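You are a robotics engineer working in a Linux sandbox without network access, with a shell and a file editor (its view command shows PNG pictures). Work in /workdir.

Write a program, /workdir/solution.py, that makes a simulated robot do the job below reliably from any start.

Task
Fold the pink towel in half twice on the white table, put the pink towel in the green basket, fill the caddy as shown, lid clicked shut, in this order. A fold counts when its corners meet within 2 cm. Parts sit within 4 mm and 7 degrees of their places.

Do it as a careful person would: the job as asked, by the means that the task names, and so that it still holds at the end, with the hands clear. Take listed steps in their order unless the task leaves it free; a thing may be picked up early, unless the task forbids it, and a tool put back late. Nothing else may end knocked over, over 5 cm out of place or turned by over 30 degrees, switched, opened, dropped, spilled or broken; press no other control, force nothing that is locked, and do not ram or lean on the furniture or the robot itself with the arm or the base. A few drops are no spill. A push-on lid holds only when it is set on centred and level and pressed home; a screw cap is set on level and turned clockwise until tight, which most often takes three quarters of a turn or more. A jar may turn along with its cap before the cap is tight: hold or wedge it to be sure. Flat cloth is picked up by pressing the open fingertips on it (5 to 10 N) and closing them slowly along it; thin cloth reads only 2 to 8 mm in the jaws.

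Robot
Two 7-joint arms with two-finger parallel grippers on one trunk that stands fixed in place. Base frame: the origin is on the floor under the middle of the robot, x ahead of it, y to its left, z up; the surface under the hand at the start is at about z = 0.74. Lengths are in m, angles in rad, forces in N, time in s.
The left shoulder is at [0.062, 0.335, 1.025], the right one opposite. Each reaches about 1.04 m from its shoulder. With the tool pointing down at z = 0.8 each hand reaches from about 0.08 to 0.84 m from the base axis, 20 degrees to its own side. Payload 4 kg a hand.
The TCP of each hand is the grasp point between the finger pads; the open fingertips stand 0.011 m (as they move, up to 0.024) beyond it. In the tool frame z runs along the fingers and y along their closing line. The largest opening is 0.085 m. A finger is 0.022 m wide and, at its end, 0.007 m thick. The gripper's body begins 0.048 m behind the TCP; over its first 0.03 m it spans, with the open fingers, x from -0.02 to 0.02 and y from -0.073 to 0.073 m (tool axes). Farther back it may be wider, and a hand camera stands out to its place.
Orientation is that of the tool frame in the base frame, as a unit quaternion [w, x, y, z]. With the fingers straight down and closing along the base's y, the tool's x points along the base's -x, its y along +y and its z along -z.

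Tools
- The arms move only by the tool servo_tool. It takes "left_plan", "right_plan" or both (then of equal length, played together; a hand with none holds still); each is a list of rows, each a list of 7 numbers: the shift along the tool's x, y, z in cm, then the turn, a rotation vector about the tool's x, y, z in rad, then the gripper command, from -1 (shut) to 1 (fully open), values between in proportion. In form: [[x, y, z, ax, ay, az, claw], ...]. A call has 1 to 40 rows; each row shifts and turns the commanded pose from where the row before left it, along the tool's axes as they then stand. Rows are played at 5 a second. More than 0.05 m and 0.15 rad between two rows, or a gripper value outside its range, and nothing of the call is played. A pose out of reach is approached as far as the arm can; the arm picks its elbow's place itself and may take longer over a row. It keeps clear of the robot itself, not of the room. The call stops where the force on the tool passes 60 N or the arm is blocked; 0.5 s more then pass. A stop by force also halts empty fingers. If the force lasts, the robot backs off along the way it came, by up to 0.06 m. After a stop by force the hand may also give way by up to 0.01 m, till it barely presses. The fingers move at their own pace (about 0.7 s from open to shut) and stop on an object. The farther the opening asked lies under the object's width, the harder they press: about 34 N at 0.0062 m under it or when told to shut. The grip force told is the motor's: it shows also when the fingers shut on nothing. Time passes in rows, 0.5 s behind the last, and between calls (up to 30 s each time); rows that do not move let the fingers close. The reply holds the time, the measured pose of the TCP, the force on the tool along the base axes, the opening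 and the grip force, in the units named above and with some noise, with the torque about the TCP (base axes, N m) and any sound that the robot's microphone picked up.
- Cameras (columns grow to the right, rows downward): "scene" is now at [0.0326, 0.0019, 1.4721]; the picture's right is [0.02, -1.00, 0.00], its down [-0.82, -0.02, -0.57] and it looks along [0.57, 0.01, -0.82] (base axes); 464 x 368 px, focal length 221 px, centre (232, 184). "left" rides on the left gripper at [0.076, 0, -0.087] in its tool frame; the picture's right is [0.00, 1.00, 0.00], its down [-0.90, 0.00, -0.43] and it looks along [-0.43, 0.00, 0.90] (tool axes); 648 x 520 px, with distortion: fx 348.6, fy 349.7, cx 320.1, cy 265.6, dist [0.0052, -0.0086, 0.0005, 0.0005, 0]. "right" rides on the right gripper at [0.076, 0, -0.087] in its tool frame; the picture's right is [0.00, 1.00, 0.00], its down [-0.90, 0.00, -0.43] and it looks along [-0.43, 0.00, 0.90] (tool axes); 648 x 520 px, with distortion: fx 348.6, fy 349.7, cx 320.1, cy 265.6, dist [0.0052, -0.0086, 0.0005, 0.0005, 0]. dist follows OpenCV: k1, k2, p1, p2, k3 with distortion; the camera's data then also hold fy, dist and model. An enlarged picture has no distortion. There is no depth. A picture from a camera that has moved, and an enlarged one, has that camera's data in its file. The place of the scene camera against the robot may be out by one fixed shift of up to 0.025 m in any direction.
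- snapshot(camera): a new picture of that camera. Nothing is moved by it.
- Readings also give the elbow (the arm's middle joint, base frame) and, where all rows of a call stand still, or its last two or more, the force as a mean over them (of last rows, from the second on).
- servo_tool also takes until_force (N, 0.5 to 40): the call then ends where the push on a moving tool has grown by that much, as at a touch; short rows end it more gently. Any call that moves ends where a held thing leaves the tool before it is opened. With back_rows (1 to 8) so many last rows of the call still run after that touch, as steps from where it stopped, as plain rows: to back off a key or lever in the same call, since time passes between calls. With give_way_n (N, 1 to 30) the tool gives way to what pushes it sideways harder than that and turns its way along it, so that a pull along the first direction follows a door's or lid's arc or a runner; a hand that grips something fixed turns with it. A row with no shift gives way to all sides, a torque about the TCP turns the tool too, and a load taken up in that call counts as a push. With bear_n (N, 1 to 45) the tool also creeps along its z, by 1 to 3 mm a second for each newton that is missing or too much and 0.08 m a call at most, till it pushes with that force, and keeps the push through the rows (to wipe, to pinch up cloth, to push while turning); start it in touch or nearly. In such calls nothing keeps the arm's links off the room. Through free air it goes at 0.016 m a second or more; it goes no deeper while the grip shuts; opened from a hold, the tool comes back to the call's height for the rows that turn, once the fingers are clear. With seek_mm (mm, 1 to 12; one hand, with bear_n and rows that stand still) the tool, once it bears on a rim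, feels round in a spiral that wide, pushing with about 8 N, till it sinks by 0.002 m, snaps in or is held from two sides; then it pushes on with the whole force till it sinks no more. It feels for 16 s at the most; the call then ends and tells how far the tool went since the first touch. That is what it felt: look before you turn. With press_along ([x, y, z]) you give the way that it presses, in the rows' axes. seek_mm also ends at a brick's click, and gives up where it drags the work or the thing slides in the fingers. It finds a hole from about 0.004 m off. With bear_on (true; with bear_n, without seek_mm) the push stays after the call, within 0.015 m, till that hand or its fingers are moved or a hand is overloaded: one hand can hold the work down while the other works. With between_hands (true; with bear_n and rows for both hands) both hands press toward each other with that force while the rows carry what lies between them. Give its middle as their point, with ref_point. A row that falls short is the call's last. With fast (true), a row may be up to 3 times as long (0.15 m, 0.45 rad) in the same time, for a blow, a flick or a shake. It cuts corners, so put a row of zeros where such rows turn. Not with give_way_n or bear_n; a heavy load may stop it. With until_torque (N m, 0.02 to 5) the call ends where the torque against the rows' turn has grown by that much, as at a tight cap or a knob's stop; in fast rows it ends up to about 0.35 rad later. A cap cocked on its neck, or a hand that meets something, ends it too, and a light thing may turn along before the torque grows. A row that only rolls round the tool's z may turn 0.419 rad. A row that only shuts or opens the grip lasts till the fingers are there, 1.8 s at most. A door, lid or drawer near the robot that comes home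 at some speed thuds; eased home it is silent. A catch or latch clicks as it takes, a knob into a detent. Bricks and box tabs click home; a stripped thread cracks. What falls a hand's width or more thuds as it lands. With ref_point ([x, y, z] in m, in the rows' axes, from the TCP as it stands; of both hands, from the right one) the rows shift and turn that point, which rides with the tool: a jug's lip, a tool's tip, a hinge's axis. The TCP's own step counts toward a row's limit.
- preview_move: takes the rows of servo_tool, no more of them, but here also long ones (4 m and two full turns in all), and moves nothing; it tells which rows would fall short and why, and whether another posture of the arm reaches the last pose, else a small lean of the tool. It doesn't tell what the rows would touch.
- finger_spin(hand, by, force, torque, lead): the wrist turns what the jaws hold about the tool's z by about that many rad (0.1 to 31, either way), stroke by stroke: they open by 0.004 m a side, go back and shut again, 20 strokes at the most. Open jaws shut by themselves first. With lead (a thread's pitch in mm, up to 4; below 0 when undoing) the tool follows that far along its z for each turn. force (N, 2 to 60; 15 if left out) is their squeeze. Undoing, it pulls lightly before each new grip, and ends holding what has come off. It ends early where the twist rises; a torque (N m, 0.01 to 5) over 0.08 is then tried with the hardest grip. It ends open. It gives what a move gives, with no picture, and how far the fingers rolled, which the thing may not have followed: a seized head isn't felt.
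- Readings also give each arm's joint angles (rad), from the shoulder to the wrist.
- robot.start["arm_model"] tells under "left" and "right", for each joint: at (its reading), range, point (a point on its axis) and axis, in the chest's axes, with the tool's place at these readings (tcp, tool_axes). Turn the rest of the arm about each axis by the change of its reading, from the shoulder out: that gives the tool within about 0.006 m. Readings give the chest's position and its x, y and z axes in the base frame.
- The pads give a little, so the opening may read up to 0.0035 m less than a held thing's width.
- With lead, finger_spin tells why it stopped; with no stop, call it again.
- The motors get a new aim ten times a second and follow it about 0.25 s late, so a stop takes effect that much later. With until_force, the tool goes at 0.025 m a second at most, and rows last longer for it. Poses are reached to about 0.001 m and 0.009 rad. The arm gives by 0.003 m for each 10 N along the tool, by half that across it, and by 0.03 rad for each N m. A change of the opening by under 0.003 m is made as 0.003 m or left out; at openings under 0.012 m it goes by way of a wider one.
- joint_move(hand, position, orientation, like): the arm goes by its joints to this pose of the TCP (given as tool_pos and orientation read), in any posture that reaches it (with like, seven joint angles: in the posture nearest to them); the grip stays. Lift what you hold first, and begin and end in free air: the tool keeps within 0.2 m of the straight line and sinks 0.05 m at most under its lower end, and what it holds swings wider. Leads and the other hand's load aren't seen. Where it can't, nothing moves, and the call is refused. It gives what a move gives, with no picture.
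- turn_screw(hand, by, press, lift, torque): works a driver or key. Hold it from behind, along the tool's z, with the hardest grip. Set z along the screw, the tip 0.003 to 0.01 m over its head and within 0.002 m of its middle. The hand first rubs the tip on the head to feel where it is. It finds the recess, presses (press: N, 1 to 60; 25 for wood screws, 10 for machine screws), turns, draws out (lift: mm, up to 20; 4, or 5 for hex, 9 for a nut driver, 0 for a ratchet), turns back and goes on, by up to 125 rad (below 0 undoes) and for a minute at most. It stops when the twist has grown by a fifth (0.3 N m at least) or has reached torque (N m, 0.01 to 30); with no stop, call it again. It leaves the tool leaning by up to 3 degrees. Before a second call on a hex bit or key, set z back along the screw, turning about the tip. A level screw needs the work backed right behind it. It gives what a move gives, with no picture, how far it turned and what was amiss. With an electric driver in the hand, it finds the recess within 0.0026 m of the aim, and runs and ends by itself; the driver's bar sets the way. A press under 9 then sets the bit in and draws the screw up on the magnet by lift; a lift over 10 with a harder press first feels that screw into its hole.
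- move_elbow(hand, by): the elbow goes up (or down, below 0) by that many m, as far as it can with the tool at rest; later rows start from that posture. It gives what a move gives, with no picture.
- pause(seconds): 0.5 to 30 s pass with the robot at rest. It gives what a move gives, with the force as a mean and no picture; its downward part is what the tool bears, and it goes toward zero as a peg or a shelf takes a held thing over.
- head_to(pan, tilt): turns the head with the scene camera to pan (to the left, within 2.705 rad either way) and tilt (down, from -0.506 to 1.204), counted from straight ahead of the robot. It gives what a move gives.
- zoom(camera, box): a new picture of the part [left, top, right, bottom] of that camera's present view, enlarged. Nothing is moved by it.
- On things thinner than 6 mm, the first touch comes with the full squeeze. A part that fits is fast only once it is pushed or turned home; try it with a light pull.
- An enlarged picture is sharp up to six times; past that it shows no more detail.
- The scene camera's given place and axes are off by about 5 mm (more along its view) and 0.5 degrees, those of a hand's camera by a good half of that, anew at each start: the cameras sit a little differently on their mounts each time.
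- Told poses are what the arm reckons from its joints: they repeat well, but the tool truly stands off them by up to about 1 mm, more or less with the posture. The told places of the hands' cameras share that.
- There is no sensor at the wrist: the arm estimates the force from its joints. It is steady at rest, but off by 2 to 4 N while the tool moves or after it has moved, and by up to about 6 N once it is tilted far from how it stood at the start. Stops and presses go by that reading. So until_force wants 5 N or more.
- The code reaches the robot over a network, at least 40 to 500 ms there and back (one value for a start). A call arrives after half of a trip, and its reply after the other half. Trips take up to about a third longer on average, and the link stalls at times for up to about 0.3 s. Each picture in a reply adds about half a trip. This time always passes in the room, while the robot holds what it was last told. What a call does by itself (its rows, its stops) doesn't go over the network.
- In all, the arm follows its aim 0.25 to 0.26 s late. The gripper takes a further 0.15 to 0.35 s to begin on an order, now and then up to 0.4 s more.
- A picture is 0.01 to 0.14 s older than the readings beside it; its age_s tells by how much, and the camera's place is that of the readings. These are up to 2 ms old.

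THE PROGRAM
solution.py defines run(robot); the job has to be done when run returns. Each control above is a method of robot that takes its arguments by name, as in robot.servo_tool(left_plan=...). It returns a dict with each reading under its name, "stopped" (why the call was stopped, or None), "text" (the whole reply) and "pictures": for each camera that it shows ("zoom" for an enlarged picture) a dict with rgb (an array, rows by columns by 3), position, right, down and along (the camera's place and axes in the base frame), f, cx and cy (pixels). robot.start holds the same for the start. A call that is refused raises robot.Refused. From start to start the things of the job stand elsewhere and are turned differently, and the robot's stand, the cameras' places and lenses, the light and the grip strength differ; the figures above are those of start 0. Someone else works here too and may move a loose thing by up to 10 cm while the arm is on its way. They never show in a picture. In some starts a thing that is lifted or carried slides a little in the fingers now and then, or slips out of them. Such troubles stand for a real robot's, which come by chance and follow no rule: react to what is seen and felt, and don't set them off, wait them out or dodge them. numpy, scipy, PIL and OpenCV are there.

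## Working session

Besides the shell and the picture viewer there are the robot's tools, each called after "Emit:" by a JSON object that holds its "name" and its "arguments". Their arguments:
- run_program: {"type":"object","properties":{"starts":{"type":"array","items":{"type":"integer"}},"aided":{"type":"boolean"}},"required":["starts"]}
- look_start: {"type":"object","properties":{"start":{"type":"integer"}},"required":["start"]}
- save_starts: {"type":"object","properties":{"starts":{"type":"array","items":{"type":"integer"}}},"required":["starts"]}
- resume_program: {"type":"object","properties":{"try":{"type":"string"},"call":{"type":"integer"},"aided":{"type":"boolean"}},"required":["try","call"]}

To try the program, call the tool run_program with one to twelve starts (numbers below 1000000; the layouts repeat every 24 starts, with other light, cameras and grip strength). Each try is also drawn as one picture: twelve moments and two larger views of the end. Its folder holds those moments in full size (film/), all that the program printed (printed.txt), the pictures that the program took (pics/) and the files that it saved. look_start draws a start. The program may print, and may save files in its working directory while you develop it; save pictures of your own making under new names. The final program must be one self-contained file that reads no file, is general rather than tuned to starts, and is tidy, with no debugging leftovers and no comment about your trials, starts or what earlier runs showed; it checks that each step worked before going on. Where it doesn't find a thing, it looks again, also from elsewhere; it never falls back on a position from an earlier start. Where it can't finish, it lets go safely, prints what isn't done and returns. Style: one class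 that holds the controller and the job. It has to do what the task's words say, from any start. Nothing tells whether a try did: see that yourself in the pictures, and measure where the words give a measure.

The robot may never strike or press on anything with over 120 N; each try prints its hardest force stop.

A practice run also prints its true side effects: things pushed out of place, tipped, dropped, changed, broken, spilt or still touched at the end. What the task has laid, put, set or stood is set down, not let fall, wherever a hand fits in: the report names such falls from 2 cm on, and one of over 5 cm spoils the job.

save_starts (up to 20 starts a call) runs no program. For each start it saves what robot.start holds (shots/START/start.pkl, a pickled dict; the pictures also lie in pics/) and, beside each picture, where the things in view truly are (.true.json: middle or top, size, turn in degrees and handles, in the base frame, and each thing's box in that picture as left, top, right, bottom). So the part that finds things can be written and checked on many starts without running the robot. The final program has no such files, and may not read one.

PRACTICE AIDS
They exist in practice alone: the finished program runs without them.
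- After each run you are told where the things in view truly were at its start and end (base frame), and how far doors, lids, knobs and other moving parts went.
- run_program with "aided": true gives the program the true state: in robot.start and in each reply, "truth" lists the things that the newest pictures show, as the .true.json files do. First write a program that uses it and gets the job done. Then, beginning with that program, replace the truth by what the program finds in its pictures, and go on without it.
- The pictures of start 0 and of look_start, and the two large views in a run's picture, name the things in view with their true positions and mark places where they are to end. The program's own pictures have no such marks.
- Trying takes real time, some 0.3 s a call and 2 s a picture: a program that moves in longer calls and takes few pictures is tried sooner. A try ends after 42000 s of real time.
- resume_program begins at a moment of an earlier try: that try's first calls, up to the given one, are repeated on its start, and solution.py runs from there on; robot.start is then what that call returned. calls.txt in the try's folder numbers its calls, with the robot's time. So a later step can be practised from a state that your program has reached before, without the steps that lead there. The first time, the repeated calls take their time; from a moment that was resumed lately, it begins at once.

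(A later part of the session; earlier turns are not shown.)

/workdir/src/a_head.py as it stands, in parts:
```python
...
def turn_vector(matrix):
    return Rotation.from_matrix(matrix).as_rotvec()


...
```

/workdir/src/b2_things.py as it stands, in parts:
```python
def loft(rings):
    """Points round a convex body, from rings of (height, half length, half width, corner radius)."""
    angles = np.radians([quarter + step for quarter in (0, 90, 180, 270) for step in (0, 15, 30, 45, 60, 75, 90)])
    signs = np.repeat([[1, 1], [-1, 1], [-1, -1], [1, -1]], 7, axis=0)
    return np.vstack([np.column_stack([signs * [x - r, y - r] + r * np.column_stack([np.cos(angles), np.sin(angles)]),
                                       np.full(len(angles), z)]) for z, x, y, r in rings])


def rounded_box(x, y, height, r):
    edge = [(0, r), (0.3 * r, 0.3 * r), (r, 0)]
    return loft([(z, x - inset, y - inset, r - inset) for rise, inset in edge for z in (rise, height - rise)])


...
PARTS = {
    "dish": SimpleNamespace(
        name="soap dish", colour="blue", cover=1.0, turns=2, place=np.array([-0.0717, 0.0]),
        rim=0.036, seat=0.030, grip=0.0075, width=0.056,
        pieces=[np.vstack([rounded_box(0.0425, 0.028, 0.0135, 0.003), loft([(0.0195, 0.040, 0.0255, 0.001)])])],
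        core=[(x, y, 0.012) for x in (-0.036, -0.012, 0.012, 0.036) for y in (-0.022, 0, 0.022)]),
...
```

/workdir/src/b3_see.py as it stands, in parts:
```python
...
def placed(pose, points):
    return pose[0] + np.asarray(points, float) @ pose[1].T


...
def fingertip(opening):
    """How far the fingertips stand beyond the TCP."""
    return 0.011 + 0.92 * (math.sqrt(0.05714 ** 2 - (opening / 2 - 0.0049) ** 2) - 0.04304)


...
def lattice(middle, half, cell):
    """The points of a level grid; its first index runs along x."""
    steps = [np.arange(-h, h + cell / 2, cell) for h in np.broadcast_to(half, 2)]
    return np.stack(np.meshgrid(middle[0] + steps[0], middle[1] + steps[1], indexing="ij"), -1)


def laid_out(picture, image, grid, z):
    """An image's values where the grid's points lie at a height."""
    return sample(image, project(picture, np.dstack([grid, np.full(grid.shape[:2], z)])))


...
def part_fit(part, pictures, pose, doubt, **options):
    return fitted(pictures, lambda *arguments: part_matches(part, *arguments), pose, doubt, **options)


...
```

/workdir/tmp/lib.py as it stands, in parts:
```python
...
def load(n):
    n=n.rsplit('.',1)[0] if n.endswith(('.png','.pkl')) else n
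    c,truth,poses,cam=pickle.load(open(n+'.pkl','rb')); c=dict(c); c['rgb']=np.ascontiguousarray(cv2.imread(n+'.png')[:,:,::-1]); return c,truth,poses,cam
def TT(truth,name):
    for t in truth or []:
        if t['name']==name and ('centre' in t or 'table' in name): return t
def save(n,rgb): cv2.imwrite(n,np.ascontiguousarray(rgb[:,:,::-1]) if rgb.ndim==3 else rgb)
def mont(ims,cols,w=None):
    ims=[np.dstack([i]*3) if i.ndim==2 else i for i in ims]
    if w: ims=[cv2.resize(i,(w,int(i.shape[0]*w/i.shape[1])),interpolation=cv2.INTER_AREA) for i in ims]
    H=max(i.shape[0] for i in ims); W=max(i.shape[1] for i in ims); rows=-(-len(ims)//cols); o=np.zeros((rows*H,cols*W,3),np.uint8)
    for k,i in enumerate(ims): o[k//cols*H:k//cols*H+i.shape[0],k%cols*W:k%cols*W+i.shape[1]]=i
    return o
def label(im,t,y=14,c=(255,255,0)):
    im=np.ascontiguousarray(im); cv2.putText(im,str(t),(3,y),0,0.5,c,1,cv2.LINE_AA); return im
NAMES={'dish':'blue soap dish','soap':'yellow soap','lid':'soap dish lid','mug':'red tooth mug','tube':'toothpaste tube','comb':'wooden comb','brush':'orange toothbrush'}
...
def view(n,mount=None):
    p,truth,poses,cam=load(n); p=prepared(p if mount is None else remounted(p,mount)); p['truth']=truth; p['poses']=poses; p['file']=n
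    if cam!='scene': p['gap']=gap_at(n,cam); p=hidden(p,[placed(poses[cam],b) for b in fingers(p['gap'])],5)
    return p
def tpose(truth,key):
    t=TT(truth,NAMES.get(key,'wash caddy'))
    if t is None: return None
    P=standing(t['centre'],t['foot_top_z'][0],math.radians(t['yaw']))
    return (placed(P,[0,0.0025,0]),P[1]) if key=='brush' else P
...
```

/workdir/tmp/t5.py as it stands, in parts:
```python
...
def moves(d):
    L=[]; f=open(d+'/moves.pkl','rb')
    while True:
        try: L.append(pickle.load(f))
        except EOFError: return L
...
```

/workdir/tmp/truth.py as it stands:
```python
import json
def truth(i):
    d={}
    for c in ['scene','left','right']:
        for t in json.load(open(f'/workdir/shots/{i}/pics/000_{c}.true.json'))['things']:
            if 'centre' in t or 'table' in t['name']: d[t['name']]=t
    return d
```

```bash
cd /workdir && grep -E "press|down|lid" runs/016_start24/log.txt | cut -c1-250 | head -40; python3 - <<'E'
import pickle
f=open('/workdir/runs/016_start24/moves.pkl','rb'); L=[]
while True:
    try: L.append(pickle.load(f))
    except EOFError: break
for m in L:
    if 'snap' in m[4]['text']: print(m[4].keys()); print(m[4]['text'][:1800])
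E
```

```text
[49 96s r246] down r [0.4517, -0.5882, 0.7996] F [-0.1, 1.6, 0.5] gap 0.0561 19.6 elb [ 0.27 -0.49  1.35] q7 2.115
[74 130s r378] down r [0.45, -0.5866, 0.8129] F [0.2, 2.1, 1.6] gap 0.04 22.6 elb [ 0.27 -0.48  1.36] q7 2.136
[79 133s r395] == lid {'name': 'soap dish lid', 'centre': [0.532, -0.256, 0.755], 'size': [0.085, 0.056, 0.023], 'yaw': -96.0, 'tilt': 0, 'foot_top_z': [0.744, 0.767]}
[88 152s r452] REL h lid shut [0.0005 0.0007 0.0144] tilt 0 gap 0.0561
[91 156s r470] REL h lid up [-0.0002  0.0002  0.0145] tilt 0 gap 0.0561
[94 161s r492] REL h lid over [-0.0002  0.0002  0.0152] tilt 0 gap 0.0561
[98 164s r504] REL h lid hover [ 0.0004 -0.0002  0.0148] tilt 0 gap 0.0561
[99 167s r517] down r [0.451, -0.5869, 0.8109] F [0.3, 1.0, 1.0] gap 0.0561 18.5 elb [ 0.25 -0.51  1.35] q7 1.984
[100 167s r519] {'name': 'soap dish lid', 'centre': [0.451, -0.587, 0.796], 'size': [0.085, 0.056, 0.023], 'yaw': -89.0, 'tilt': 0, 'foot_top_z': [0.784, 0.808]}
[103 170s r530] {'name': 'soap dish lid', 'centre': [0.451, -0.587, 0.796], 'size': [0.085, 0.056, 0.023], 'yaw': -89.0, 'tilt': 0, 'foot_top_z': [0.784, 0.807]} {'name': 'wash caddy', 'centre': [0.452, -0.659, 0.758], 'size': [0.248, 0.078, 0.036], 
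[106 179s r558] press r [0.4519, -0.5875, 0.8296] F [-0.6, 1.7, 1.7] gap 0.0291 0.1 elb [ 0.24 -0.5   1.36] q7 1.988
[108 181s r565] {'name': 'soap dish lid', 'centre': [0.452, -0.588, 0.795], 'size': [0.085, 0.056, 0.023], 'yaw': -90.0, 'tilt': 0, 'foot_top_z': [0.783, 0.806]}
[129 214s r701] down r [0.4527, -0.6676, 0.8275] F [-0.8, -0.2, 0.5] gap 0.0564 22.5 elb [ 0.24 -0.55  1.34] q7 2.126
[154 249s r842] down r [0.4538, -0.7217, 0.8681] F [-0.3, 1.5, 0.7] gap 0.0087 27.9 elb [ 0.3  -0.5   1.33] q7 -0.569
[179 281s r974] down r [0.4739, -0.7615, 0.8954] F [-0.3, 0.8, -0.1] gap 0.0059 26.4 elb [ 0.24 -0.58  1.31] q7 2.269
[204 313s r1070] down r [0.4361, -0.7629, 0.949] F [0.4, 1.6, 0.8] gap 0.0109 16.2 elb [ 0.24 -0.53  1.35] q7 0.902
[212 321s r1092] {'name': 'soap dish lid', 'centre': [0.452, -0.588, 0.795], 'size': [0.085, 0.056, 0.023], 'yaw': -90.0, 'tilt': 0, 'foot_top_z': [0.783, 0.806]}
dict_keys(['stopped', 'text', 'time', 'left_tool_pos', 'left_orientation', 'left_force', 'left_wrist_torque', 'left_opening', 'left_gripper_force', 'left_joint angles', 'left_elbow', 'right_tool_pos', 'right_orientation', 'right_force', 'right_wrist_torque', 'right_opening', 'right_gripper_force', 'right_joint angles', 'right_elbow', "right joints allow a turn about the tool's z of", 'chest position', 'chest axes', 'head pan, tilt', 'heard', 'stopped in row 26 (right hand)'])
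time: 179.4
left_tool_pos: [0.3796, 0.25, 1.0796]
left_orientation: [-0.001, 1.0, -0.003, 0.0]
left_force: [0.1, -0.9, 0.1]
left_wrist_torque: [0.26, -0.01, -0.14]
left_opening: 0.0853
left_gripper_force: 0.0
left_joint angles: [0.279, 0.047, 0.038, 1.702, 0.0, 1.393, -0.237]
left_elbow: [0.0811, 0.3298, 1.4449]
right_tool_pos: [0.4519, -0.5875, 0.8296]
right_orientation: [0.003, 0.701, 0.713, -0.001]
right_force: [-0.6, 1.7, 1.7]
right_wrist_torque: [-0.28, -0.1, -0.01]
right_opening: 0.0291
right_gripper_force: 0.1
right_joint angles: [-0.742, 0.649, -0.241, 1.733, 0.209, 0.778, 1.988]
right_elbow: [0.2428, -0.5049, 1.3609]
right joints allow a turn about the tool's z of: [6.109, -1.745]
chest position: [-0.0, 0.0001, 1.0248]
chest axes: [[1.0, 0.0, 0.0001], [0.0, 1.0, -0.0001], [-0.0001, 0.0001, 1.0]]
head pan, tilt: [-0.351, 0.962]
heard: snap
stopped in row 26 (right hand): the force on the tool changed by as much as was asked; the commanded pose now lies on the row's line, as far along as the tool got
```

```bash
cd /workdir/tmp && cat > t8.py <<'E'
from lib import *
from truth import truth
ims=[]
for i in range(24):
    d=truth(i); s=pickle.load(open(f'/workdir/shots/{i}/start.pkl','rb')); tr=d['grey toiletries tray']; b=d['green basket']
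    front=max(b['centre'][0]-0.11,0.29); spot=np.array([max(front+0.06,0.4),tr['centre'][1]-0.34])
    mid=np.array([0.55,spot[1]+0.08]); g=lattice(mid,(0.27,0.33),0.0025); im=np.zeros((*g.shape[:2],3),np.uint8)
    for cam in ('scene',):
        p=s['pictures'][cam]; p={**p,'position':np.array(p['position'])}; im=laid_out(p,p['rgb'],g,0.745)
    im=np.ascontiguousarray(im[::-1,::-1]); px=lambda q:(int((g[-1,-1,1]-q[1])/0.0025),int((g[-1,-1,0]-q[0])/0.0025))
    cv2.rectangle(im,px(spot+[0.039,0.124]),px(spot-[0.039,0.124]),(255,0,0),1)
    for o in ([0.15,0.1],[0.15,0.0]): cv2.circle(im,px(spot+o),12,(0,0,255),1)
    ims.append(label(im,i))
save('m.png',mont(ims,6))
E
python3 t8.py
```

```text
(no output)
```

View /workdir/tmp/m.png

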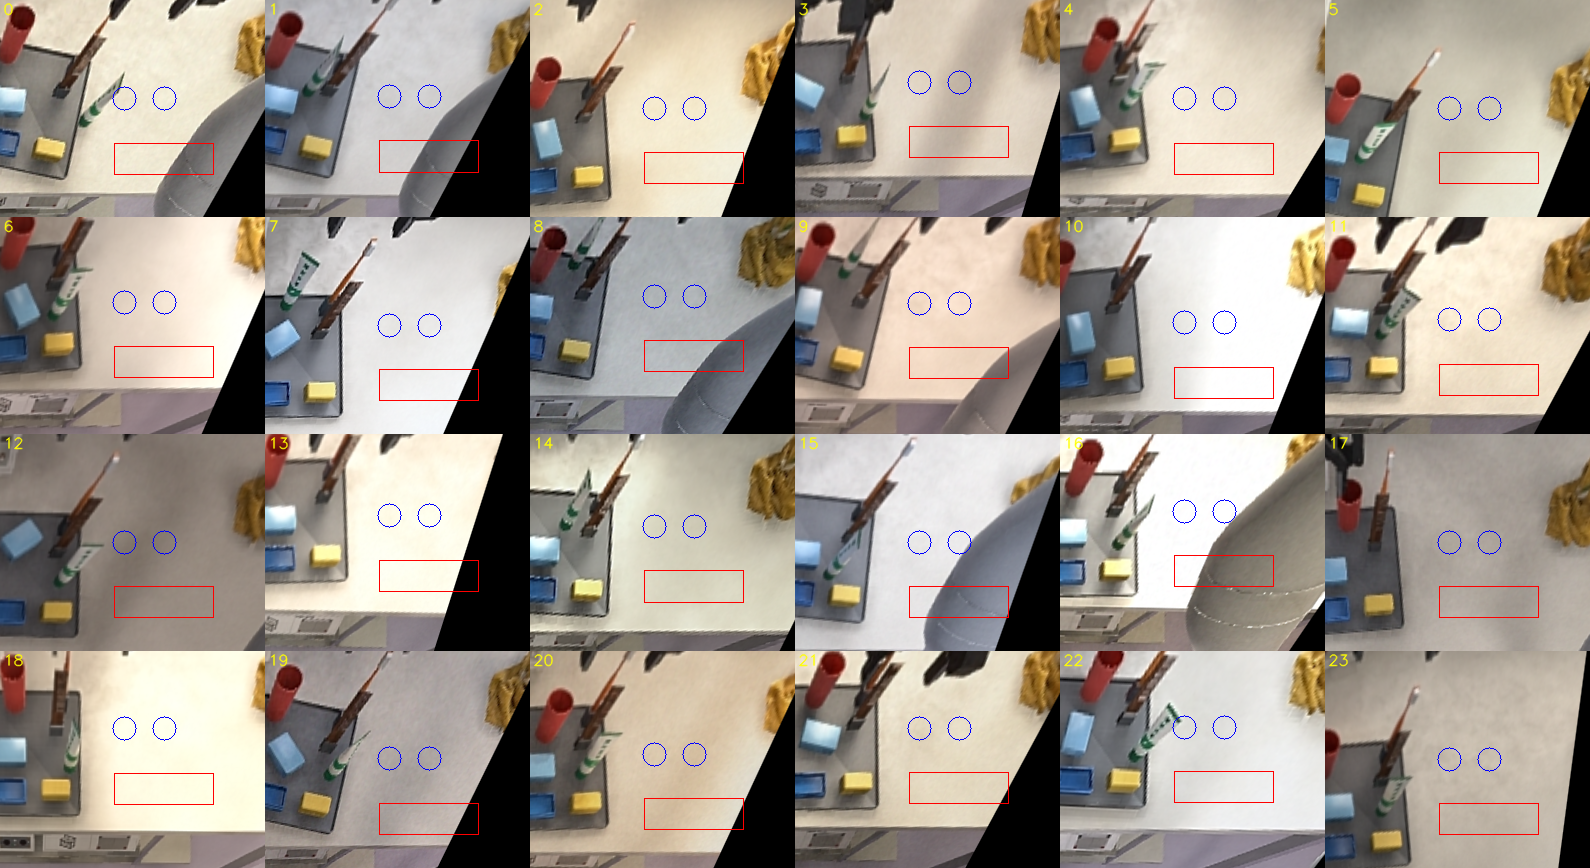

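```bash
cd /workdir/tmp && cat > t9.py <<'E'
from lib import *
M=pickle.load(open('/workdir/tmp/mounts.pkl','rb'))
H={'dish':.0195,'soap':.027,'lid':.023,'mug':.088,'tube':.124,'comb':.15,'brush':.178}
key=sys.argv[1]; part=PARTS[key]
data=[]
for d in sorted(glob.glob('/workdir/runs/016_*')):
    for f in sorted(glob.glob(d+'/my/*_%s_*.png'%key)):
        if f.split('_')[-1][:-4] in('shut','up','over'):
            V=view(f,M[d]); t=TT(V['truth'],NAMES[key])
            if t and t['tilt']==0: data.append((V,tpose(V['truth'],key)))
def models():
    if key=='dish':
        for i,r in((0,.003),(.0003,.003),(.0005,.003),(0,.005)): yield (i,r),[np.vstack([rounded_box(0.0425-i,0.028-i,0.0135,r),loft([(0.0195,0.040-i,0.0255-i,0.001)])])]
    if key=='soap':
        for i,r in((0,.004),(.0003,.004),(0,.005),(0,.006)): yield (i,r),[rounded_box(0.034-i,0.02-i,0.027,r)]
    if key=='lid':
        for i,r in((0,.003),(.0002,.003),(0,.004)): yield (i,r),[rounded_box(0.0425-i,0.028-i,0.023,r)]
    if key=='mug':
        for a,b,c in((.022,.0245,.0285),(.0225,.025,.0285),(.022,.025,.028),(.023,.0254,.0283)): yield (a,b,c),[loft([(z,r,r,r) for z,r in((0,a),(.003,b),(.088,c))])]
for tag,p in models():
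    part.pieces=p; E=[]
    for V,T in data:
        tool=V['poses']['right']; tp=placed(tool,[0,0,fingertip(V['gap'])])
        P,_,s,c=part_fit(part,[V],T,(.002,.001,.003,.0,.04,.02),pivot=(tp,tool[1]),reaches=(6,3,3))
        E.append([*((P[0]-T[0])@tool[1]*1000),math.degrees(turn_vector(P[1]@T[1].T)@tool[1][:,1]),s])
    print(key,tag,len(E),np.mean(E,0).round(2),np.std(E,0).round(2))
E
(python3 t9.py dish; python3 t9.py lid) & (python3 t9.py soap; python3 t9.py mug); wait
```

```text
soap (0, 0.004) 25 [-1.44 -0.24  2.21  0.24  0.87] [0.79 0.28 0.29 0.45 0.09]
soap (0.0003, 0.004) 25 [-0.53 -0.26  0.9   0.81  0.87] [0.84 0.3  0.42 0.66 0.09]
soap (0, 0.005) 25 [-0.83 -0.25  1.07 -0.15  0.9 ] [0.81 0.29 0.35 0.52 0.09]
soap (0, 0.006) 25 [-0.19 -0.28 -0.15 -0.54  0.93] [0.83 0.31 0.39 0.53 0.09]
dish (0, 0.003) 25 [-1.26 -0.17  2.18  1.02  0.73] [1.05 0.41 0.74 0.8  0.11]
dish (0.0003, 0.003) 25 [-0.64 -0.2   1.24  1.26  0.72] [1.   0.4  0.82 0.85 0.11]
dish (0.0005, 0.003) 25 [-0.18 -0.19  0.74  1.37  0.71] [0.97 0.43 1.04 0.85 0.09]
dish (0, 0.005) 25 [-0.33 -0.18  1.46  1.04  0.71] [0.95 0.4  1.   0.93 0.12]
lid (0, 0.003) 23 [-0.75 -0.09  0.55  0.22  0.89] [0.87 0.58 0.33 0.21 0.1 ]
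lid (0.0002, 0.003) 23 [-0.3  -0.09 -0.05  0.39  0.89] [0.87 0.57 0.33 0.21 0.11]
lid (0, 0.004) 23 [-0.13 -0.1  -0.47  0.17  0.89] [0.86 0.58 0.33 0.22 0.11]
mug (0.022, 0.0245, 0.0285) 24 [-0.9  -0.19  0.27 -0.08  0.66] [1.41 0.54 0.91 0.54 0.17]
mug (0.0225, 0.025, 0.0285) 24 [-1.45 -0.16  0.45 -0.44  0.65] [1.16 0.52 0.65 0.64 0.17]
mug (0.022, 0.025, 0.028) 24 [-1.22 -0.11 -0.33 -0.68  0.66] [1.19 0.5  0.65 0.72 0.17]
mug (0.023, 0.0254, 0.0283) 24 [-1.85 -0.15  0.34 -0.76  0.65] [1.1  0.5  0.6  0.72 0.18]
```

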